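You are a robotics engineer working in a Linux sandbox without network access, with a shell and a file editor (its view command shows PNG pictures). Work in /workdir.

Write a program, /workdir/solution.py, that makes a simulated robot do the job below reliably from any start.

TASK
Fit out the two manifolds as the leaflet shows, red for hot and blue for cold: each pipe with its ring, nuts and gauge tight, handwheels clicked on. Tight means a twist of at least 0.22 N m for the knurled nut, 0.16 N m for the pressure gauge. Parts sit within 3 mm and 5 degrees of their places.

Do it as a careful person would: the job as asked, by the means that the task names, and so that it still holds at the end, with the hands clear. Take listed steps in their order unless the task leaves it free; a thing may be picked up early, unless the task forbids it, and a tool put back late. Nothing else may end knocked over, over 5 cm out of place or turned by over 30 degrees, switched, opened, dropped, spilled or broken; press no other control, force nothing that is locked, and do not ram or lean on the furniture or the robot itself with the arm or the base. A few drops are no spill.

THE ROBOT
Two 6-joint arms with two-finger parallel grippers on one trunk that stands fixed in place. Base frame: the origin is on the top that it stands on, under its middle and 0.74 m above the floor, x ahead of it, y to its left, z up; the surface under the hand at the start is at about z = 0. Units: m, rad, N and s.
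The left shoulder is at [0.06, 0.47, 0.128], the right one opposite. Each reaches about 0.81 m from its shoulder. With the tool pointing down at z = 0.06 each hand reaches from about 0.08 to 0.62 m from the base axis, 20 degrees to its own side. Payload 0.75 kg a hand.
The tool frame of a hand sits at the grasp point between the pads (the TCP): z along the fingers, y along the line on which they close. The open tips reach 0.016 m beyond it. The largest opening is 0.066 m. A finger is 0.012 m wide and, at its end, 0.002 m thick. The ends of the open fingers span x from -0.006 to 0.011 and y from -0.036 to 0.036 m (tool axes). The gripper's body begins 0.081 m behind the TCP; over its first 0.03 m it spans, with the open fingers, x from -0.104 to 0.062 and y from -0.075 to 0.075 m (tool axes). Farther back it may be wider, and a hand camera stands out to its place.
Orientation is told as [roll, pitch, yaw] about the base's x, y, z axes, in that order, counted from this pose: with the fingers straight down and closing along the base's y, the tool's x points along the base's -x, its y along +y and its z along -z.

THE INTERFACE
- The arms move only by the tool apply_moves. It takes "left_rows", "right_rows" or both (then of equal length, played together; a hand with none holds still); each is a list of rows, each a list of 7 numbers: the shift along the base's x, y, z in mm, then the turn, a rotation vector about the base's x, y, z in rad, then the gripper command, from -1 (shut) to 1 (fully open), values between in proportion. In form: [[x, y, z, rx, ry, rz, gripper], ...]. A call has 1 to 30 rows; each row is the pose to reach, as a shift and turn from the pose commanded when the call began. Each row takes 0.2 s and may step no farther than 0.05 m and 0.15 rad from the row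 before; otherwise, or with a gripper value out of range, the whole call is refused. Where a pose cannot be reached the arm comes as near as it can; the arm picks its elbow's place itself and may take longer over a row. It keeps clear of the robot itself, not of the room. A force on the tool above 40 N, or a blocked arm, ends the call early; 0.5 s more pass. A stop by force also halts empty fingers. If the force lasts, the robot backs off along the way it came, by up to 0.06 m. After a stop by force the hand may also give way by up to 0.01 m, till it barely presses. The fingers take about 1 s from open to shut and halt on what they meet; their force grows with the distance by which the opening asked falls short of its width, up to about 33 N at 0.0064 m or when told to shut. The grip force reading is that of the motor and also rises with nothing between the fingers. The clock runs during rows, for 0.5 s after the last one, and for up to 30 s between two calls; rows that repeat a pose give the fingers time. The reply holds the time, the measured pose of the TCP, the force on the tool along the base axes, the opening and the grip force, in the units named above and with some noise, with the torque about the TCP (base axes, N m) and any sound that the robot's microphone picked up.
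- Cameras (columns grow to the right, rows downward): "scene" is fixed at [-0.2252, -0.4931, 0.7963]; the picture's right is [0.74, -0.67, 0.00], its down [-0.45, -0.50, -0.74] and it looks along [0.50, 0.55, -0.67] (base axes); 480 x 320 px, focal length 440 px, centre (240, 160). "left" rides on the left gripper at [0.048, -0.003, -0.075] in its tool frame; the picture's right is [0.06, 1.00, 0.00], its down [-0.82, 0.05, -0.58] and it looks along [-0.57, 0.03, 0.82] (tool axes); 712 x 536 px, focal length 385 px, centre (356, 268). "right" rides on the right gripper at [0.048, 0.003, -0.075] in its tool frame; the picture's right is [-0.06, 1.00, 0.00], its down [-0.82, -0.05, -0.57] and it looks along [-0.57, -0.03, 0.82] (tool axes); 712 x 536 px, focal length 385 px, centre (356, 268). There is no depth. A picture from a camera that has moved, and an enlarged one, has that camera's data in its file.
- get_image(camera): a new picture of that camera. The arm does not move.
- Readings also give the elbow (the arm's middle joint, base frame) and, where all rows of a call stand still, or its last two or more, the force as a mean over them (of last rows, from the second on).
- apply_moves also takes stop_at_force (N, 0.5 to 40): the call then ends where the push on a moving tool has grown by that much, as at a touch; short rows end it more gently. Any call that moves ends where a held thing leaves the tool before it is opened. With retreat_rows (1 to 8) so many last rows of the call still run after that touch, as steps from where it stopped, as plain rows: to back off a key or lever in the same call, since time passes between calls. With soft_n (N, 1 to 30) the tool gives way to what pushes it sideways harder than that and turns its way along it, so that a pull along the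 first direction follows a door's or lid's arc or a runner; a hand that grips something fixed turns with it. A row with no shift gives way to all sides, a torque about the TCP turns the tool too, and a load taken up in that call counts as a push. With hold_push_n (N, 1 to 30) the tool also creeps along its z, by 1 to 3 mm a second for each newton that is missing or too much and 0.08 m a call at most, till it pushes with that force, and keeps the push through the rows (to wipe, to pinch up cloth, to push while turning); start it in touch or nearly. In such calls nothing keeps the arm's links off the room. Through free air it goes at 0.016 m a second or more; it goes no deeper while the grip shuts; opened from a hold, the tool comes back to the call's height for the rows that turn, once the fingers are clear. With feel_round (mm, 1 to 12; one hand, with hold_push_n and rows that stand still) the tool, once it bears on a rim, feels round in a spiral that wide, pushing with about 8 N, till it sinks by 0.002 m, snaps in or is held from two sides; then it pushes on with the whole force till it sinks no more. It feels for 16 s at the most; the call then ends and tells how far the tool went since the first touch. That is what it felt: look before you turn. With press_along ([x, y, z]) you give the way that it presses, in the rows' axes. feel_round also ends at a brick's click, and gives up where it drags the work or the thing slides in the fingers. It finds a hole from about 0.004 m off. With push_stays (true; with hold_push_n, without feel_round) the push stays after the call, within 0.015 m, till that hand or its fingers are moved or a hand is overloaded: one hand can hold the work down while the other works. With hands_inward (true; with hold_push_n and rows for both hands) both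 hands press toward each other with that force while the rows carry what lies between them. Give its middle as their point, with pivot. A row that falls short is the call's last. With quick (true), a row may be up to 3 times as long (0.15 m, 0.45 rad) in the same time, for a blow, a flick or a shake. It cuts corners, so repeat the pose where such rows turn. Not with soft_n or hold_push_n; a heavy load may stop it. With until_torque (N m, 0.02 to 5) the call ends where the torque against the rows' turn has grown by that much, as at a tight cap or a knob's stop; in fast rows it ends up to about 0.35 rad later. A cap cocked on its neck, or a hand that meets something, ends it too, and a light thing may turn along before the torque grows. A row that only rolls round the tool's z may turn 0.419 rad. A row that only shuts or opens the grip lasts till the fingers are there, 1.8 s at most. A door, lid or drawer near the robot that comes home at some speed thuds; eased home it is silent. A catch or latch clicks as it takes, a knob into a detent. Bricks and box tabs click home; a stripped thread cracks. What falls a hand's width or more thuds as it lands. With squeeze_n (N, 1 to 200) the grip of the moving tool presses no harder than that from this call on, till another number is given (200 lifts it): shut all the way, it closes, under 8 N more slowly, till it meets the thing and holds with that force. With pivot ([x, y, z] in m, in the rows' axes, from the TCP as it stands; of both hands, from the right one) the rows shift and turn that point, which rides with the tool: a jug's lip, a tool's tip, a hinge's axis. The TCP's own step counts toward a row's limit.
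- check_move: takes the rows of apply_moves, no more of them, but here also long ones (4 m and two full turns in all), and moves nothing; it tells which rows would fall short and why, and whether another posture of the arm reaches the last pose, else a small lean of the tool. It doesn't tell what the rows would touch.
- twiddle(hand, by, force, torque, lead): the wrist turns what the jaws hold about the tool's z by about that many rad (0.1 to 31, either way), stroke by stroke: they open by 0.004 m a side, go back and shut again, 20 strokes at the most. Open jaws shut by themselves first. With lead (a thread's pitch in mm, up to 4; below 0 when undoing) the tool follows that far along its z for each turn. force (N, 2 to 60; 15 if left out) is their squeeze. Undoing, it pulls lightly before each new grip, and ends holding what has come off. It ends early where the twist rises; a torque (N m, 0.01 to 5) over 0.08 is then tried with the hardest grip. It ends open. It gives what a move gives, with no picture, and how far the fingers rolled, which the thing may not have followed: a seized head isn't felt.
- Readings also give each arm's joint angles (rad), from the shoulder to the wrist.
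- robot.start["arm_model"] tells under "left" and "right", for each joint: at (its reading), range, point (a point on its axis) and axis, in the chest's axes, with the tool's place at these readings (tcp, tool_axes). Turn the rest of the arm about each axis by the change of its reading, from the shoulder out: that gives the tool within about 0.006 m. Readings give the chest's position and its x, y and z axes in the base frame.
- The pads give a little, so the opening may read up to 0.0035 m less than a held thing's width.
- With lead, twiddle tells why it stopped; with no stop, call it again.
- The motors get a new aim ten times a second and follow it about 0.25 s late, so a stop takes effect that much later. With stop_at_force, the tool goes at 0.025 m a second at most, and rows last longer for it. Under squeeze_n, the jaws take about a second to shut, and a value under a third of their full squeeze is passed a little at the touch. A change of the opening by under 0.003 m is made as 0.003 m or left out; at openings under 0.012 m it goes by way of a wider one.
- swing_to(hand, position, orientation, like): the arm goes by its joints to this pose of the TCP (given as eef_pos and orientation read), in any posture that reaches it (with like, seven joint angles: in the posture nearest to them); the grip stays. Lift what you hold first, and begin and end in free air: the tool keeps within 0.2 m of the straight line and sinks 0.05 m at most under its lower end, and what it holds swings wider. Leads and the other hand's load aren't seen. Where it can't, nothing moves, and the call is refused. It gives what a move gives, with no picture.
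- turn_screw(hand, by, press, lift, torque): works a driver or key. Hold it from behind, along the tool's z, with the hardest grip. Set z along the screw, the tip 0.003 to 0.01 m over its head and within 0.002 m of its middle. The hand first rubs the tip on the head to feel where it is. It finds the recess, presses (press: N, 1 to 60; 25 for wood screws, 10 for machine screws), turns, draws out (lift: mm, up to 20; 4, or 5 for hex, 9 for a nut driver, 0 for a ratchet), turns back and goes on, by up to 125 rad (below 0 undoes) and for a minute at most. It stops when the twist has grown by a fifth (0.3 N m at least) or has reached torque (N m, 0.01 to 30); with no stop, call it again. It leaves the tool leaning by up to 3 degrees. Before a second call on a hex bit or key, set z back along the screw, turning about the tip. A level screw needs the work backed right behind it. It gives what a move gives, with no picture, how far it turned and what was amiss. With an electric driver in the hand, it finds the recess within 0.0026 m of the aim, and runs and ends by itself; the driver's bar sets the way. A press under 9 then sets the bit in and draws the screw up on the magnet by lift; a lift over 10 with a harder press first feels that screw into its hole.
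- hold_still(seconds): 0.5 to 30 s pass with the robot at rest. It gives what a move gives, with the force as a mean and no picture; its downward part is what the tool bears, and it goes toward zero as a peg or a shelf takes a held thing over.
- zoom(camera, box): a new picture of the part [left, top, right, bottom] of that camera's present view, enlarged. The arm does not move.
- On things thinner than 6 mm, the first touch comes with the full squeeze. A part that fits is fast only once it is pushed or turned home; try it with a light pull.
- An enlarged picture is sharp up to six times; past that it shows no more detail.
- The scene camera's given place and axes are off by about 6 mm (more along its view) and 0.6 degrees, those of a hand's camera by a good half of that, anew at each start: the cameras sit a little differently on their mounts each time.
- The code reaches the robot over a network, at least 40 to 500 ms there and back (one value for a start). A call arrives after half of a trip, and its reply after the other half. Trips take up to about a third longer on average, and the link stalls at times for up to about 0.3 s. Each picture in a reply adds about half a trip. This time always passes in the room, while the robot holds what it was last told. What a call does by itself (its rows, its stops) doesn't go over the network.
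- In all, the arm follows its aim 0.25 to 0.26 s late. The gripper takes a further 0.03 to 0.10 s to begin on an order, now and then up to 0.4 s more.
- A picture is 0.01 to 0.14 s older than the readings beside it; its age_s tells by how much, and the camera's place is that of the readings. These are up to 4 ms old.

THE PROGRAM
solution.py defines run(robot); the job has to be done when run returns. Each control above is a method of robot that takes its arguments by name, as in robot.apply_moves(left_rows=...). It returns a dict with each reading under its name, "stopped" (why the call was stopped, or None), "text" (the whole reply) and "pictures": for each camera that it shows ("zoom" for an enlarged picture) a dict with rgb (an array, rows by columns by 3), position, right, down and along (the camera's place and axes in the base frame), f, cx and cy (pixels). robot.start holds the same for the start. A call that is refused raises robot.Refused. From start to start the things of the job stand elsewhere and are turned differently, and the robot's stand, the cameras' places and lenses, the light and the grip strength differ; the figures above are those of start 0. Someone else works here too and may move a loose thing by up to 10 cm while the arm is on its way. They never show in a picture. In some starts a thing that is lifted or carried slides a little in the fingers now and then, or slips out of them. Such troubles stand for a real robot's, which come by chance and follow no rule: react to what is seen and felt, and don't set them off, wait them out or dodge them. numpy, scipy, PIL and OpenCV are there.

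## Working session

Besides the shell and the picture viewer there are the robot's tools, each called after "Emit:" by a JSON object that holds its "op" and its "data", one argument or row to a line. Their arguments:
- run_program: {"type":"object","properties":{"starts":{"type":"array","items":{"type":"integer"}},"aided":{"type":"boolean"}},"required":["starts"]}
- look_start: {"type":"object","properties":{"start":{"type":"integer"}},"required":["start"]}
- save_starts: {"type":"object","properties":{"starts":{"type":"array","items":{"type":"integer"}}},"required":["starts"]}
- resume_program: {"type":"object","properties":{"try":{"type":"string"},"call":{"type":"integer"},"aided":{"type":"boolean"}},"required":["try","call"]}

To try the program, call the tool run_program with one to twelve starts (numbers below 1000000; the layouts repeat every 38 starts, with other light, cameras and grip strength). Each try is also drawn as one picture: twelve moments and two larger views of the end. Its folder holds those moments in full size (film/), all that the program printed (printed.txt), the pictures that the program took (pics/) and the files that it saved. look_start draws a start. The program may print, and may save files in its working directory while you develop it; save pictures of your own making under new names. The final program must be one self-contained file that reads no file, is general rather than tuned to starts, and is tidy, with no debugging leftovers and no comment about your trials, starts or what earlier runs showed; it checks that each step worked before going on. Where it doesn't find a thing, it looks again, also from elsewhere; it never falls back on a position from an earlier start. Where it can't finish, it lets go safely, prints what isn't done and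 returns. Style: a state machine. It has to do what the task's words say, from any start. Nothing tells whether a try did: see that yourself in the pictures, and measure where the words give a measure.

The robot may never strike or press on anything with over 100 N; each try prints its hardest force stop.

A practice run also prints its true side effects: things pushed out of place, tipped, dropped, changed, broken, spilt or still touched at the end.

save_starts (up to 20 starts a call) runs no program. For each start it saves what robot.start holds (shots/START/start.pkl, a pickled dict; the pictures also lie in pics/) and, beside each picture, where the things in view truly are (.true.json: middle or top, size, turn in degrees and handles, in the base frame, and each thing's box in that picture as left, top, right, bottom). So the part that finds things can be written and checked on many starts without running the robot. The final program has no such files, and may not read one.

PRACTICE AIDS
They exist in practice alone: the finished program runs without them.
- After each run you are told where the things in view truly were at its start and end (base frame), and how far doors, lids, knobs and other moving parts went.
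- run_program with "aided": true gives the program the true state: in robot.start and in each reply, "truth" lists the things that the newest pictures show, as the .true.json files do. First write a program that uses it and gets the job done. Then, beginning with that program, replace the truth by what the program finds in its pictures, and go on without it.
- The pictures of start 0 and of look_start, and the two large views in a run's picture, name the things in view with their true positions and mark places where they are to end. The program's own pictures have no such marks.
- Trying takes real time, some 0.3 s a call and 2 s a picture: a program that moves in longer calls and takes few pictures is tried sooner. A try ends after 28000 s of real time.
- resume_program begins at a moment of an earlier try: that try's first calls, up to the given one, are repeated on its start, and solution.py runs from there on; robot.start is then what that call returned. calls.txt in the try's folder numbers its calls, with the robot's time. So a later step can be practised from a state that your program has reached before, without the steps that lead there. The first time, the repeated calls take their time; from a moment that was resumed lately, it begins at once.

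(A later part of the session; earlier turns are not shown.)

```bash
cd /workdir; cat src/10_geometry.py src/30_fixture.py src/35_parts.py
```

```text
"""Fits out the two manifolds: pipes, rings, nuts, handwheels and last the gauge.

The hand cameras find the manifold plate, which also serves to calibrate the arms, and then the loose parts.
A state machine brings each part to its seat and checks it there. Lengths are in m, angles in rad, forces in N.
"""
import collections
import functools
import itertools

import cv2
import numpy as np
from scipy.spatial.transform import Rotation

MM = 0.001
X, Y, Z = np.eye(3)
DOWN = np.diag([-1.0, 1.0, -1.0])
SPINS = np.arange(0, 2 * np.pi, np.pi / 12)
CIRCLE = np.outer(np.cos(SPINS), X) + np.outer(np.sin(SPINS), Y)


# ---------------------------------------------------------------- geometry

def norm(v):
    return np.linalg.norm(v, axis=-1)


def unit(v):
    return v / (norm(v)[..., None] + 1e-12)


def wrap(angle):
    return (angle + np.pi) % (2 * np.pi) - np.pi


def about_z(angle):
    c, s = np.cos(angle), np.sin(angle)
    return np.array([[c, -s, 0], [s, c, 0], [0, 0, 1]])


def about_y(angle):
    c, s = np.cos(angle), np.sin(angle)
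    return np.array([[c, 0, s], [0, 1, 0], [-s, 0, c]])


def turn(vector):
    return Rotation.from_rotvec(vector).as_matrix()


def rotvec(matrix):
    return Rotation.from_matrix(matrix).as_rotvec()


def pose(axes=np.eye(3), at=(0, 0, 0)):
    T = np.eye(4)
    T[:3, :3], T[:3, 3] = axes, at
    return T


def inverse(T):
    return pose(T[:3, :3].T, -T[:3, :3].T @ T[:3, 3])


def carry(T, points):
    return np.asarray(points) @ T[:3, :3].T + T[:3, 3]


def shifted(T, by):
    return pose(T[:3, :3], T[:3, 3] + by)


def nudge(step):
    """The pose that a shift and a rotation vector, six numbers in all, stand for."""
    return pose(turn(step[3:]), step[:3])


def gap(A, B):
    """The nudge that leads from pose A to pose B, in A's axes."""
    T = inverse(A) @ B
    return np.r_[T[:3, 3], rotvec(T[:3, :3])]


def lever(T):
    """Turns a nudge of a frame that lies at T into the same motion, told as a nudge of the outer frame."""
    R = T[:3, :3]
    return np.block([[R, np.cross(T[:3, 3], R.T).T], [np.zeros((3, 3)), R]])


def lean(axis):
    return np.arccos(np.clip(axis[2], -1, 1))


def align(a, b):
    """The smallest rotation that takes direction a to direction b."""
    axis = np.cross(a, b) + 1e-9 * np.cross(a, (0.3, 0.5, 0.8))
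    return turn(unit(axis * 1e6) * np.arccos(np.clip(a @ b, -1, 1)))


def grid(*ranges):
    return np.stack(np.meshgrid(*ranges, indexing='ij'), -1).reshape(-1, len(ranges))


# ---------------------------------------------------------------- the plate with its manifolds, in its own frame

PLATE_HALF, PLATE_TOP = (0.095, 0.16), 0.012
TUBE_X, TUBE_Z, TUBE_RADIUS = {BLUE: -0.046, RED: 0.046}, 0.0424, 0.0157
TUBE_END, BANDS = {BLUE: -0.135, RED: -0.07}, {BLUE: (0.066, -0.076), RED: (0.066, -0.058)}
LABELS = {BLUE: (-0.091, -0.075, -0.027, 0.023), RED: (0.0383, 0.0543, -0.142, -0.092)}
PORT_Y, PORT_TOP = (0.03, -0.035), 0.0789
STEM_Y, STEM_TOP = 0.1, 0.0934
NIPPLE_Y, NIPPLE_TOP = -0.115, 0.0784


def manifold_shape():
    shape = Shape()
    shape.panel(-PLATE_HALF[0], PLATE_HALF[0], -PLATE_HALF[1], PLATE_HALF[1], PLATE_TOP, GREY, 8 * MM)
    for colour, x in TUBE_X.items():
        def on_tube(y, z=TUBE_Z):
            return np.array([x, y, z])

        x0, x1, y0, y1 = LABELS[colour]
        shape.panel(x0, x1, y0, y1, PLATE_TOP, colour, 4 * MM)
        shape.rod(((x0 + x1) / 2, y0, PLATE_TOP - 0.006), ((x0 + x1) / 2, y1, PLATE_TOP - 0.006), 0.006)
        shape.rod(on_tube(TUBE_END[colour] - 0.012), on_tube(0.125), TUBE_RADIUS)
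        shape.rod(on_tube(0.123), on_tube(0.136), 0.021)
        shape.rod(on_tube(0.13), on_tube(0.16), 0.0107)
        shape.flanks(on_tube(0.138), on_tube(0.156), 0.0107, RED, 4)
        stops = (0.127, *BANDS[colour], TUBE_END[colour] - 0.009)
        for high, low in zip(stops, stops[1:]):
            if high - low > 0.03:
                shape.flanks(on_tube(high - 0.009), on_tube(low + 0.009), TUBE_RADIUS, GOLD, int((high - low) / 0.006))
        for y, side in itertools.product(BANDS[colour], (1, -1)):
            shape.circle(on_tube(y + side * 0.00725), Y, 0.0159, colour, 24, (0, side))
        for y in PORT_Y:
            shape.circle(on_tube(y, PORT_TOP), Z, 0.0083, DARK, 24)
            shape.rod(on_tube(y), on_tube(y, PORT_TOP), 0.012)
        shape.circle(on_tube(STEM_Y, STEM_TOP), Z, 0.0034, ANY, 12)
        shape.rod(on_tube(STEM_Y), on_tube(STEM_Y, 0.074), 0.016)
        shape.rod(on_tube(STEM_Y), on_tube(STEM_Y, STEM_TOP), 0.0045)
    nipple = np.array([TUBE_X[BLUE], NIPPLE_Y, NIPPLE_TOP])
    shape.circle(nipple, Z, 0.0053, ANY, 16)
    shape.rod(nipple - 0.03 * Z, nipple - 0.008 * Z, 0.011)
    shape.rod(nipple - 0.03 * Z, nipple, 0.0055)
    return shape


def manifold_patches():
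    """Places on the plate that have a telling colour."""
    patches = {GOLD: np.vstack([grid([x], np.linspace(TUBE_END[colour], 0.125, 9), [TUBE_Z])
                                for colour, x in TUBE_X.items()])}
    for colour, x in TUBE_X.items():
        x0, x1, y0, y1 = LABELS[colour]
        patches[colour] = np.r_[grid([x - 0.006, x + 0.006], BANDS[colour], [TUBE_Z + 0.008]),
                                grid([(x0 + x1) / 2], [y0 + 0.01, y1 - 0.01], [PLATE_TOP])]
    return patches


MANIFOLDS, PATCHES = manifold_shape(), manifold_patches()


class ColourMatch:
    """Rates poses of the plate by how near its coloured patches come to pixels of their colours."""

    def __init__(self, view):
        self.view = view
        self.distances = {colour: cv2.distanceTransform(1 - view.paint(colour), cv2.DIST_L2, 3)
                          for colour in PATCHES}

    def rate(self, axes, origins, blur):
        total = 0
        for colour, places in PATCHES.items():
            pixels = self.view.pixel(np.einsum('nij,pj->npi', axes, places) + origins[:, None])
            near = 1 / (1 + (self.view.sample(self.distances[colour], pixels) / blur) ** 2)
            total = total + np.where(self.view.sees(pixels), near, 0.3).mean(1) / len(PATCHES)
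        return total

    def anywhere(self, table, count=3):
        """The best few poses on the table, whose frame lies at 'table' in the camera."""
        places = grid(np.arange(0.1, 0.7, 0.012), np.arange(-0.7, 0.7, 0.012), [0])
        yaws = np.arange(0, 2 * np.pi, np.pi / 24)
        rates = np.array([self.rate((table[:3, :3] @ about_z(yaw))[None], carry(table, places), 14) for yaw in yaws])
        return [table @ pose(about_z(yaws[k]), places[rates[k].argmax()]) for k in np.argsort(-rates.max(1))[:count]]

    def refine(self, T, spread):
        """Homes in on the best mix of the spread's nudges by drawing ever narrower samples."""
        random = np.random.default_rng(0)
        mean, cover = np.zeros(6), np.eye(6) * 2
        for blur in np.geomspace(20, 2, 14):
            z = random.multivariate_normal(mean, cover, 600)
            steps = z @ spread.T
            rates = self.rate(T[:3, :3] @ turn(steps[:, 3:]), carry(T, steps[:, :3]), blur) - 0.002 * norm(z) ** 2
            best = z[np.argsort(-rates)[:50]]
            mean, cover = best.mean(0), 0.3 * cover + 0.9 * np.cov(best.T)
        return mean


# ---------------------------------------------------------------- the loose parts, about their middles, z up

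def pipe_shape(colour):
    shape = Shape()
    shape.outline(-0.0393, 0.0393, 0.008, colour, 16)
    shape.rod(-0.04 * Z, 0.04 * Z, 0.0076)
    for end in (1, -1):
        shape.circle(0.04 * end * Z, Z, 0.0058, DARK, 20, facing=(0, 0.4 * end))
    return shape


def ring_shape():
    shape = Shape()
    shape.outline(-0.0045, 0.0045, 0.0112, COPPER, 48)
    shape.outline(-0.004, 0.004, 0.0084, COPPER, 24, bore=True)
    return shape


def nut_shape():
    """The nut is a mirror: it is grey only where it faces up, and takes the table's colour elsewhere."""
    shape = Shape()
    shape.rod(-0.0125 * Z, 0.0125 * Z, 0.0142)
    shape.rod(-0.0106 * Z, 0.01 * Z, 0.0165)
    shape.circle(0.0125 * Z, Z, 0.01475, GREY + ROUGH, 28, facing=(0, 0.4))
    shape.circle(0.0125 * Z, Z, 0.0086, GREY + ROUGH, 28, (-1, 0), (0, 0.4))
    shape.circle(-0.0125 * Z, Z, 0.016, GREY + ROUGH, 28, facing=(0, -0.4))
    shape.circle(0.0115 * Z, Z, 0.0157, GREY + ROUGH, 48, (0, 1), (0.75, 0))
    shape.circle(-0.012 * Z, Z, 0.0163, GREY + ROUGH, 48, (0, -1), (0.75, 0))
    for z, radius in ((0.0127, 0.00863), (0.0127, 0.01445), (0.01, 0.0165), (-0.0106, 0.0165)):
        shape.circle(z * Z, Z, radius, ANY, 28)
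    for radius in (0.0135, 0.0157):
        shape.circle(-0.0127 * Z, Z, radius, ANY, 28, facing=(0, -0.05))
    return shape


def wheel_shape(colour):
    shape = Shape(1.5 * MM)
    shape.rod(-0.0095 * Z, 0.0095 * Z, 0.019)
    shape.outline(-0.0094, 0.0058, 0.02125, colour, 64, ripple=0.00075)
    shape.circle(0.0097 * Z, Z, 0.0071, colour, 32, (-1, 0))
    shape.circle(-0.0097 * Z, Z, 0.0045, DARK, 32)
    return shape


def gauge_shape():
    shape = Shape(3.5 * MM)
    shape.rod(-0.001 * Z, 0.019 * Z, 0.0245)
    shape.rod(-0.019 * Z, 0 * Z, 0.011)
    shape.circle(0.0192 * Z, Z, 0.0238, LIGHT + ROUGH, 48)
    shape.circle(0.0205 * Z, Z, 0.02505, ANY, 48)
    shape.circle(0.0204 * Z, Z, 0.0218, ANY, 40)
    shape.circle(-0.0009 * Z, Z, 0.02475, DARK, 32, (1, -1))
    shape.flanks(0 * Z, 0.015 * Z, 0.025, DARK, 4)
    shape.outline(-0.019, -0.003, 0.0115, GOLD, 16)
    shape.circle(-0.0192 * Z, Z, 0.0062, DARK, 12)
    return shape


# A way to lie: the axis's lean, the middle's height, how rare it is, and how far from the middle its floor may be.
Way = collections.namedtuple('Way', 'angle height rarity span')


class Kind:
    """A kind of part. 'face' is how far up its axis its telling colour lies and 'pinch' how far up it is held.

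    'width' is the opening that the gripper reads when it holds one. 'rests' are the ways it can lie, the upright
    one first; 'leans' are further ways, propped up by something. A 'two_way' part is the same either end up.
    'back' is the colour that shows when it has fallen over.
    """

    def __init__(self, name, colour, shape, radius, half, face, pinch, width, rests, two_way=False, back=None):
        self.name, self.colour, self.shape, self.radius, self.half = name, colour, shape, radius, half
        self.face, self.pinch, self.width, self.two_way = face, pinch, width, two_way
        self.back = colour if back is None else back
        self.rests = [Way(np.radians(angle), height, 0.04 * (angle > 0), 0.008) for angle, height in rests]
        self.leans = [Way(angle, radius * np.sin(angle) + half * abs(np.cos(angle)), 0.1, max(radius, half))
                      for angle in np.radians([20, 40, 60, 75, 115, 135, 160][:4 if two_way else 7])]
        self.opening = min(width + 0.016, FULL_OPENING)


FULL_OPENING = 0.066
NAMES = {RED: 'red', BLUE: 'blue'}
PIPES = {colour: Kind(f'{name} pipe', colour, pipe_shape(colour), 0.008, 0.04, 0.01, 0.014, 0.0144,
                      [(0, 0.044), (90, 0.008)], two_way=True) for colour, name in NAMES.items()}
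WHEELS = {colour: Kind(f'{name} handwheel', colour, wheel_shape(colour), 0.022, 0.0095, 0.003, 0.001, 0.041,
                       [(0, 0.0095), (70, 0.023), (180, 0.0095)]) for colour, name in NAMES.items()}
RING = Kind('ring', COPPER, ring_shape(), 0.0112, 0.0045, 0, 0.002, 0.021, [(0, 0.0045), (90, 0.0112)], two_way=True)
NUT = Kind('nut', GREY, nut_shape(), 0.0165, 0.0125, 0.0125, -0.002, 0.0315, [(0, 0.0125), (90, 0.0165), (180, 0.0125)])
GAUGE = Kind('gauge', LIGHT, gauge_shape(), 0.025, 0.019, 0.019, 0.005, 0.0485,
             [(0, 0.019), (54, 0.021), (90, 0.025), (180, 0.019)], back=DARK)


class Seat:
    """Where on the plate a part goes.

    The heights are those of the part's foot: where it meets the seat, where it may catch on its way down,
    where it lands and where it is home. 'twist' is the torque to read when a threaded part is tight,
    and 'tips' the fingertips' height while they turn it.
    """

    def __init__(self, kind, manifold, y, meets, catches, lands, home, twist=0.0):
        self.kind, self.manifold, self.place = kind, manifold, (TUBE_X[manifold], y)
        self.meets, self.catches, self.lands, self.home, self.twist = meets, catches, lands, home, twist
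        self.on_pipe, self.clicks = kind in (RING, NUT), kind in WHEELS.values()
        self.tips = lands + kind.half + kind.pinch - 0.004
        self.rise, self.aside = meets - lands + 0.015, (kind.radius + 0.016) * self.on_pipe
        self.name = f'{kind.name} on the {"hot" if manifold == RED else "cold"} manifold'


PORTS = list(itertools.product((RED, BLUE), PORT_Y[::-1]))
SEATS = ([Seat(PIPES[colour], colour, y, 0.08, 0.08, 0.06, 0.06) for colour, y in PORTS]
         + [Seat(RING, colour, y, 0.14, 0.14, 0.08, 0.08) for colour, y in PORTS]
         + [Seat(NUT, colour, y, 0.14, 0.124, 0.075, 0.0697, twist=0.37) for colour, y in PORTS]
         + [Seat(WHEELS[colour], colour, STEM_Y, 0.094, 0.094, 0.081, 0.08) for colour in (RED, BLUE)]
         + [Seat(GAUGE, BLUE, NIPPLE_Y, 0.079, 0.079, 0.073, 0.068, twist=0.29)])
```

```bash
cd /workdir; cat src/40_arm.py src/50_survey.py
```

```text
# ---------------------------------------------------------------- arms

FINGER_TIP = np.array([[9, 0, 15.56], [-1.48, -0.09, 15.54]]) * MM
FINGER_INNER = np.array([[-1.48, -0.09, 15.54], [-23.12, 6.01, -43.45]]) * MM
FINGER_OUTER = np.array([[7.84, 1.64, 17.37], [15.97, 18.78, -22.67]]) * MM
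FINGER_TINT = np.array([1.055, 1, 0.97])
BASE_RADIUS, TURRET_RADIUS, MAST = 0.105, 0.065, (0 * Z, Z, 0.052)


class Halt(Exception):
    """A move did not get to its end."""


class HandCamera:
    """Knows where the camera sits on its gripper, and its colour cast; the fingers in a picture tell both."""

    def __init__(self, sign, picture, tool, opening):
        view = View(picture)
        place = np.array([0.048, -0.00285 * sign, -0.075])
        self.given_axes = tool[:3, :3].T @ view.given[:3, :3]
        self.information = np.diag([0.01] * 3 + [0.1] * 3)
        self.evidence = self.information @ np.r_[place, 0, 0, 0]
        self.read_tool(view, tool)
        right, along = unit(np.array([0.06 * sign, 0.998, 0])), unit(np.array([-0.574, 0.0345 * sign, 0.818]))
        axes = Rotation.from_matrix(np.array([right, np.cross(along, right), along]).T).as_matrix()
        self.mount = self.measure_mount(view, inverse(pose(axes, place)), opening)
        self.mask_fingers(view, opening)
        self.sample = view
        fingers = view.rgb[:330][cv2.erode(1 - view.free, np.ones((25, 25), np.uint8))[:330] > 0].mean(0)
        self.balance = FINGER_TINT * fingers[1] / fingers

    @staticmethod
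    def measure_mount(view, tool, opening):
        fingers = Shape()
        for side in (1, -1):
            for edge, outward, count, ends in ((FINGER_TIP, Y * side, 8, (0.15, 0.85)),
                                               (FINGER_INNER, Y * side, 30, (0.03, 1)), (FINGER_OUTER, -X, 30, (0.04, 1))):
                a, b = (edge + Y * opening / 2) * (1, side, 1)
                fingers.line(a + ends[0] * (b - a), a + ends[1] * (b - a), outward, LIGHT, count)
        points, _, normals = view.project(tool, fingers.fixed)
        light = cv2.GaussianBlur(np.log(view.rgb.sum(2) + 25), (0, 0), 1.5)
        slopes = np.dstack([cv2.Sobel(light, -1, 1, 0), cv2.Sobel(light, -1, 0, 1)]) / 8
        shifts = grid(*[np.arange(-14, 14.1, 0.8) * MM] * 3)
        scores = sum(np.clip(-view.sample(slopes, view.pixel(point + shifts @ tool[:3, :3].T)) @ normal, -0.05, 0.1)
                     for point, normal in zip(points, normals))
        spread, fits = lever(inverse(tool)) @ np.diag([6 * MM] * 3 + [0.01] * 3), []
        for _ in range(6):
            best = shifts[scores.argmax()]
            scores[norm(shifts - best) < 2 * MM] = -np.inf
            fits.append(view.fit(fingers, tool, spread, (6, 5, 4, 3, 2, 2, 2, 2), start=np.linalg.solve(spread, np.r_[best, 0, 0, 0])))
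        return inverse(max(fits, key=lambda fit: fit.found).T)

    def read_tool(self, view, last):
        """The tool's pose as the motors read it when the picture was taken, 'last' being their reading before that.

        The camera's given place is offset both in the tool's axes and in the base's; all pictures so far tell how.
        """
        axes, place = view.given[:3, :3] @ self.given_axes.T, view.given[:3, 3]
        J = np.c_[axes, np.eye(3)]
        self.information = self.information + J.T @ J
        self.evidence = self.evidence + J.T @ (place - last[:3, 3])
        return pose(axes, place - J @ np.linalg.solve(self.information, self.evidence))

    def mask_fingers(self, view, opening):
        shoulder = FINGER_OUTER[0] + 0.7 * (FINGER_OUTER[1] - FINGER_OUTER[0])
        root = FINGER_INNER[0] + 1.3 * (FINGER_INNER[1] - FINGER_INNER[0])
        outline = np.array([root, *FINGER_TIP[::-1], FINGER_OUTER[0], shoulder, shoulder + 0.2 * Y, root + 0.2 * Y])
        for side in (1, -1):
            pixels = view.pixel(carry(inverse(self.mount), (outline + Y * opening / 2) * (1, side, 1)))
            cv2.fillPoly(view.free, [np.round(pixels).astype(np.int32)], 0)
        view.free = cv2.erode(view.free, np.ones((9, 9), np.uint8))


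class Arm:
    """One arm. Poses are true ones; joint angles are as read, mirrored so that both arms have the same formulas.

    'errors' holds what the readings miss: six joint offsets, the sag of four joints and the shoulder's shift.
    'aim' is the commanded joint angles. Weight and friction leave each joint off its aim by a lag: one when its
    angle rises and one when it falls, each growing with the joint's load.
    """
    ERROR_SPREAD = np.array([0.025, 0.03, 0.03, 0.06, 0.06, 0.06, 0.05, 0.08, 0.15, 0.15, 0.003, 0.003, 0.003])
    LOW, HIGH = np.array([-2.9, -1.7, 0.25, -1.3, 0.2, -2.92]), np.array([2.9, 1.12, 3.0, 1.3, 2.12, 2.92])
    LAGS = np.array([[-3.2, 0, -2.8, -2.8, -3.7, -3.8], [3, 34.4, 14.7, 3.5, 4, 3.5]]) / 1000
    LAGS_PER_LOAD = np.array([[0, 31, 0, 65, 50, 0], [0, 81, 0, 65, 45, 0]]) / 1000

    def __init__(self, robot, side):
        self.robot, self.side, self.sign = robot, side, 1 if side == 'left' else -1
        model, chest = robot.start['arm_model'][side], np.array(robot.start['chest position'])
        points, at = np.array(model['point']) + chest, model['at']
        self.shoulder, upper = points[1], points[3] - points[1]
        self.lengths = norm(upper), norm(points[5] - points[3]), norm(model['tcp'] + chest - points[5])
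        self.crook = np.arctan2(upper @ about_z(at[0] * np.sign(model['axis'][0][2]))[:, 0], upper[2]) - at[1]
        self.errors, self.slack, self.slack_at = np.zeros(13), np.zeros(6), np.zeros(6)
        self.grip, self.doubt, self.adrift = 1.0, np.zeros(6), True
        self.take(robot.start)
        self.aim = self.q.copy()
        self.camera = HandCamera(self.sign, robot.start['pictures'][side], self.forward(self.q), self.opening)

    # -- kinematics

    def chain(self, q):
        """Each joint's place and axis, and the tool's pose."""
        heading = about_z(q[0])
        forearm = heading @ about_y(q[1] + q[2])
        rolled = forearm @ about_z(q[3])
        axes = rolled @ about_y(q[4]) @ about_z(q[5])
        elbow = self.shoulder + self.lengths[0] * (heading @ about_y(q[1] + self.crook))[:, 2]
        wrist = elbow + self.lengths[1] * forearm[:, 2]
        return (np.array([self.shoulder, self.shoulder, elbow, wrist, wrist, wrist]),
                np.array([Z, heading[:, 1], heading[:, 1], forearm[:, 2], rolled[:, 1], axes[:, 2]]),
                pose(axes, wrist + self.lengths[2] * axes[:, 2]))

    def forward(self, q):
        return self.chain(q)[2]

    def backward(self, T):
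        upper, fore, hand = self.lengths
        wrist = T[:3, 3] - hand * T[:3, 2] - self.shoulder
        bend = np.arccos(np.clip((wrist @ wrist - upper ** 2 - fore ** 2) / (2 * upper * fore), -1, 1))
        rise = np.arctan2(norm(wrist[:2]), wrist[2]) - np.arctan2(fore * np.sin(bend), upper + fore * np.cos(bend))
        heading = np.arctan2(wrist[1], wrist[0])
        W = (about_z(heading) @ about_y(rise + bend)).T @ T[:3, :3]
        flip = 1 if W[0, 2] >= 0 else -1
        return np.array([heading, rise - self.crook, bend + self.crook, np.arctan2(flip * W[1, 2], flip * W[0, 2]),
                         flip * np.arccos(np.clip(W[2, 2], -1, 1)), np.arctan2(flip * W[2, 1], -flip * W[2, 0])])

    def loads(self, q):
        """For each joint, the lever of the weight that it bears, less its usual value."""
        places, axes, tool = self.chain(q)
        masses = places[3] + np.outer([0.3, 0.4, 1, 1], carry(tool, (-0.01, 0, -0.1)) - places[3])
        return np.r_[0, (np.cross(masses - places[1:5], -Z) * axes[1:5]).sum(1) - (0.35, 0.25, 0, 0), 0]

    def modelled(self, q):
        """The tool's pose by the error model, and how each of the errors nudges it."""
        loads = self.loads(q)
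        places, axes, tool = self.chain(q + self.errors[:6] + np.r_[0, self.errors[6:10], 0] * loads)
        turns = np.c_[np.cross(axes, tool[:3, 3] - places) @ tool[:3, :3], axes @ tool[:3, :3]]
        effects = np.r_[turns, turns[1:5] * loads[1:5, None], np.c_[tool[:3, :3], np.zeros((3, 3))]]
        return shifted(tool, self.errors[10:]), effects.T

    def tool(self, q=None):
        """The tool's true pose: the model's, with what the last sight of the plate nearby left unexplained."""
        q = self.q if q is None else q
        return self.modelled(q)[0] @ nudge(self.slack * np.exp(-(norm(q - self.slack_at) / 0.7) ** 2))

    def joints(self, T):
        q = wanted = self.backward(T)
        for _ in range(4):
            q = q + wrap(wanted - self.backward(self.tool(q)))
        return q

    def reaches(self, T, margin=0.0):
        q = self.backward(T) - self.errors[:6]
        return bool(np.all((q > self.LOW + margin) & (q < self.HIGH - margin))) and q[2] > self.crook + 0.3 + margin

    # -- motion

    def take(self, reply):
        axes = Rotation.from_euler('xyz', reply[self.side + '_orientation']).as_matrix() @ DOWN
        self.q = self.backward(pose(axes, reply[self.side + '_eef_pos']))
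        self.opening, self.push = reply[self.side + '_grip_width'], reply[self.side + '_wrist_force'][2]
        self.twist, self.posture = -axes[:, 2] @ reply[self.side + '_wrist_torque'], reply[self.side + '_joint angles']
        return reply

    def band(self, q):
        """How far each joint comes to rest from its aim when it rises and when it falls."""
        return self.LAGS + self.LAGS_PER_LOAD * self.loads(q)

    def anchor(self):
        """In free air, commands the aim outright if a stop has left it in doubt."""
        if self.adrift:
            T = self.forward(self.aim)
            angles = Rotation.from_matrix(T[:3, :3] @ DOWN).as_euler('xyz')
            try:
                self.take(self.robot.swing_to(hand=self.side, position=T[:3, 3].tolist(), orientation=angles.tolist(),
                                              like=list(self.posture)))
                self.doubt, self.adrift = np.zeros(6), False
            except self.robot.Refused:
                self.lose_aim(self.q - self.band(self.q).mean(0))

    def lose_aim(self, guess):
        self.aim, self.adrift = guess, True
        self.doubt = self.doubt + np.array([0.008, 0.02, 0.015, 0.008, 0.008, 0.02]) ** 2

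    def learn(self, goal, travel):
        """A Kalman filter that corrects the aim by where the joints that moved have come to rest."""
        moved, surprise = abs(travel) > 0.015, self.q - goal
        self.doubt = self.doubt + moved * (0.0003 ** 2 + 0.1 * np.maximum(surprise ** 2 - 0.012 ** 2, 0))
        gain = moved * self.doubt / (self.doubt + 0.0035 ** 2)
        self.aim, self.doubt = self.aim + gain * surprise, self.doubt * (1 - gain)

    def steps(self, a, b):
        """The poses from one set of joint angles to the next, each within a row's limits of the one before."""
        widest, count = 0.4 if np.array_equal(a[:5], b[:5]) else 0.145, 1
        while True:
            poses = [self.forward(q) for q in np.linspace(a, b, count + 1)]
            gaps = np.array([gap(A, B) for A, B in zip(poses, poses[1:])])
            worst = max(norm(gaps[:, :3]).max() / 0.047, norm(gaps[:, 3:]).max() / widest, abs(b - a).max() / count / 0.4)
            if worst <= 1:
                return poses[1:]
            count = int(count * worst) + 1

    def send(self, aims, **options):
        """Commands joint aims. Raises Halt at any stop but one on the torque that was asked for."""
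        poses = [self.forward(self.aim)] + [T for a, b in zip([self.aim] + aims, aims) for T in self.steps(a, b)]
        for first in range(0, len(poses) - 1, 30):
            origin = poses[first]
            rows = [[*((T[:3, 3] - origin[:3, 3]) / MM).tolist(), *rotvec(T[:3, :3] @ origin[:3, :3].T).tolist(), self.grip]
                    for T in poses[first + 1:first + 31]]
            reply = self.take(self.robot.apply_moves(**{self.side + '_rows': rows}, **options))
            if reply['stopped']:
                break
        self.aim = aims[-1].copy()
        if 'torque grew' in (reply['stopped'] or ''):
            self.lose_aim(np.r_[self.aim[:5], self.q[5] - 0.02])
        elif reply['stopped']:
            self.lose_aim(self.q - self.band(self.q).mean(0))
            raise Halt(reply['stopped'])
        return reply

    def follow(self, path, rest=False, touch=False):
        """Moves through joint angles, aiming beyond them by the lags. With 'rest' it then takes the strain off.

        Friction best holds a joint still when it is aimed midway between its lags.
        Unless the tool may 'touch' something, where it ends is checked, and tells more about the aim.
        """
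        q, aim, travel, aims = self.q, self.aim, np.zeros(6), []
        for goal in path:
            rising, falling = self.band(goal)
            step = np.where(abs(goal - q) > np.where(travel, 0.0008, 0.0013), goal - q, 0)
            aim = np.select([step > 0, step < 0, travel == 0],
                            [goal - rising, goal - falling, q - (rising + falling) / 2], aim)
            q, travel = q + step, np.where(step * travel < 0, step, travel + step)
            aims.append(aim)
        if rest:
            aims += [aim, aim, aim + (q - self.band(q).mean(0) - aim) * (0, 0.6, 0.5, 0, 0, 0)]
        reply = self.send(aims)
        if not touch:
            if norm((self.forward(q) - self.forward(self.q))[:3, 3]) > 0.03:
                self.lose_aim(self.q - self.band(self.q).mean(0))
                raise Halt('the arm fell short')
            self.learn(q, travel)
        return reply

    def relax(self):
        """Aims at where the arm is, so that it neither presses nor creeps."""
        self.send([self.q - self.band(self.q).mean(0)])

    def roll(self, angle, pace=0.39, **options):
        angles = np.linspace(self.aim[5], angle, int(abs(angle - self.aim[5]) / pace) + 2)[1:]
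        return self.send([np.r_[self.aim[:5], each] for each in angles], **options)

    def straight(self, T, pace=0.03, since=None):
        """The joint path along a straight line to T, at 'pace' a row and slower at its end."""
        q = self.q if since is None else since
        start, end = self.tool(q), self.joints(T)
        count = int(max(norm(T[:3, 3] - start[:3, 3]) / pace, abs(end - q).max() / 0.13)) + 1
        shares = np.r_[np.arange(1, count), count - 0.25, count] / count
        swing = rotvec(T[:3, :3] @ start[:3, :3].T)
        return [self.joints(pose(turn(swing * share) @ start[:3, :3], start[:3, 3] + share * (T[:3, 3] - start[:3, 3])))
                for share in shares]

    def glide(self, T, pace=0.03, **options):
        return self.follow(self.straight(T, pace), **options)

    def settle(self, T, point=np.zeros(3), within=0.6 * MM, **options):
        """Brings a point that rides with the tool to where it is with the tool at T, by a few small moves."""
        goal = T
        for count in range(5):
            miss = carry(self.tool(), point) - carry(T, point)
            if norm(miss * (1, 1, 0.5)) < within and norm(gap(self.tool(), T)[3:]) < 0.07:
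                break
            goal = shifted(goal, -0.4 * (count > 1) * np.clip(miss, -0.004, (0.004, 0.004, 0.001)))
            self.glide(goal, 0.01, **options)

    def ask_opening(self, opening):
        """The fingers go there during the next move."""
        self.grip = float(np.clip(2 * opening / FULL_OPENING - 1, -1, 1))

    def open(self, opening):
        self.ask_opening(opening)
        self.send([self.aim])

    def shut(self, squeeze=200):
        self.ask_opening(0)
        self.send([self.aim], squeeze_n=squeeze)

    def look(self):
        view = View(self.robot.get_image(camera=self.side)['pictures'][self.side], self.camera.balance)
        self.camera.mask_fingers(view, self.opening)
        self.q = self.backward(self.camera.read_tool(view, self.forward(self.q)))
        view.arm, view.q = self, self.q
        return locate(view)


def locate(view):
    """Gives a picture its 'eye', the true pose of the camera that took it, as far as that is known by now."""
    view.eye = view.arm.tool(view.q) @ view.arm.camera.mount
    return view


# ---------------------------------------------------------------- calibration

class Calibration:
    """Finds the plate's pose and both arms' errors from every sight of the plate so far."""
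    UNEXPLAINED = np.diag([0.5 * MM] * 3 + [0.002] * 3) ** 2

    def __init__(self, arms):
        self.arms, self.sights, self.place = arms, [], None
        self.spread = np.r_[0.2, 0.2, 1, np.tile(Arm.ERROR_SPREAD, len(arms))]
        self.cover = np.diag(self.spread ** 2)

    @property
    def plate(self):
        return pose(about_z(self.place[2]), (*self.place[:2], 0))

    def count(self, arm):
        return sum(sight[0] is arm for sight in self.sights)

    def predict(self, arm, q):
        """The tool's pose in the plate's frame, and how each of the unknowns nudges it."""
        tool, effects = arm.modelled(q)
        tool = inverse(self.plate) @ tool
        J = np.zeros((6, len(self.spread)))
        J[:, :3] = -lever(inverse(tool))[:, [0, 1, 5]] @ about_z(-self.place[2])
        first = 3 + 13 * self.arms.index(arm)
        J[:, first:first + 13] = effects
        return tool, J

    def solve(self):
        for _ in range(3):
            values = np.r_[0, 0, 0, np.concatenate([arm.errors for arm in self.arms])]
            H, pull = np.diag(self.spread ** -2.0), -values / self.spread ** 2
            for arm, q, seen, certainty in self.sights:
                tool, J = self.predict(arm, q)
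                miss = gap(tool, seen)
                weighed = J.T @ certainty / (1 + miss @ certainty @ miss / 40)
                H, pull = H + weighed @ J, pull + weighed @ miss
            self.cover = np.linalg.inv(H)
            step = self.cover @ pull
            self.place = self.place + step[:3]
            for k, arm in enumerate(self.arms):
                arm.errors = arm.errors + step[3 + 13 * k:16 + 13 * k]

    def doubt(self, arm, q):
        """The covariance of the tool's nudge against the plate."""
        J = self.predict(arm, q)[1]
        return J @ self.cover @ J.T + self.UNEXPLAINED

    @staticmethod
    def hunt(view, match, T, spread, rods=()):
        """Fits the plate from where its colours lie, and from places around that until a fit is good."""
        start, fits = match.refine(T, spread), []
        for shift in [(0, 0), (1, 0), (-1, 0), (0, 1), (0, -1)]:
            step = np.linalg.solve(spread, np.r_[0.008 * np.array(shift), 0, 0, 0, 0])
            fits.append(view.fit(MANIFOLDS, T, spread, (14, 10, 8, 6, 4, 4, 3, 2, 2), rods, start + step))
            if not 0.15 < fits[-1].share < 0.6:
                break
        return max(fits, key=lambda fit: fit.found * fit.share)

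    def search(self, view):
        """Looks for the plate all over a picture."""
        match, spread = ColourMatch(view), np.diag([0.015, 0.015, 0.015, 0.08, 0.08, 0.08])
        fits = [self.hunt(view, match, T, spread) for T in match.anywhere(inverse(view.eye))]
        return max(fits, key=lambda fit: fit.found * fit.share)

    def track(self, view, rods):
        """Looks for the plate where it should be."""
        tool = self.predict(view.arm, view.q)[0]
        T = inverse(tool @ view.arm.camera.mount)
        spread = 2 * lever(tool) @ np.linalg.cholesky(self.doubt(view.arm, view.q))
        fit = view.fit(MANIFOLDS, T, spread, (10, 8, 6, 4, 3, 2, 2), rods)
        if 0 < fit.share < 0.6 and self.count(view.arm) < 5:
            fit = max(fit, self.hunt(view, ColourMatch(view), T, spread, rods), key=lambda f: f.found * f.share)
        return fit

    def sight(self, view, rods=()):
        """Learns from the plate in a picture; 'rods' are what may hide it. Tells whether it was seen."""
        arm = view.arm
        fit = self.search(view) if self.place is None else self.track(view, rods)
        if fit.share < 0.5 or fit.found < (50 if self.count(arm) else 150):
            return False
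        loose = np.diag([0.01] * 3 + [0.05] * 3)
        fit = view.fit(MANIFOLDS, fit.T, loose, (2, 2, 1.5), rods)
        seen = inverse(arm.camera.mount @ fit.T)
        if self.place is None:
            plate = view.eye @ fit.T
            self.place = np.r_[plate[:2, 3], np.arctan2(plate[1, 0], plate[0, 0])]
        to_tool = lever(inverse(seen))
        cover = to_tool @ np.linalg.inv(fit.certainty / 3 + np.linalg.inv(4 * loose ** 2)) @ to_tool.T
        miss = gap(self.predict(arm, view.q)[0], seen)
        if self.count(arm) > 3 and miss @ np.linalg.solve(cover + self.doubt(arm, view.q), miss) > 100:
            return False
        certainty = np.linalg.inv(cover + self.UNEXPLAINED)
        self.sights.append((arm, view.q, seen, certainty))
        self.solve()
        arm.slack = self.UNEXPLAINED @ certainty @ gap(self.predict(arm, view.q)[0], seen)
        arm.slack_at = view.q
        locate(view)
        return True
```

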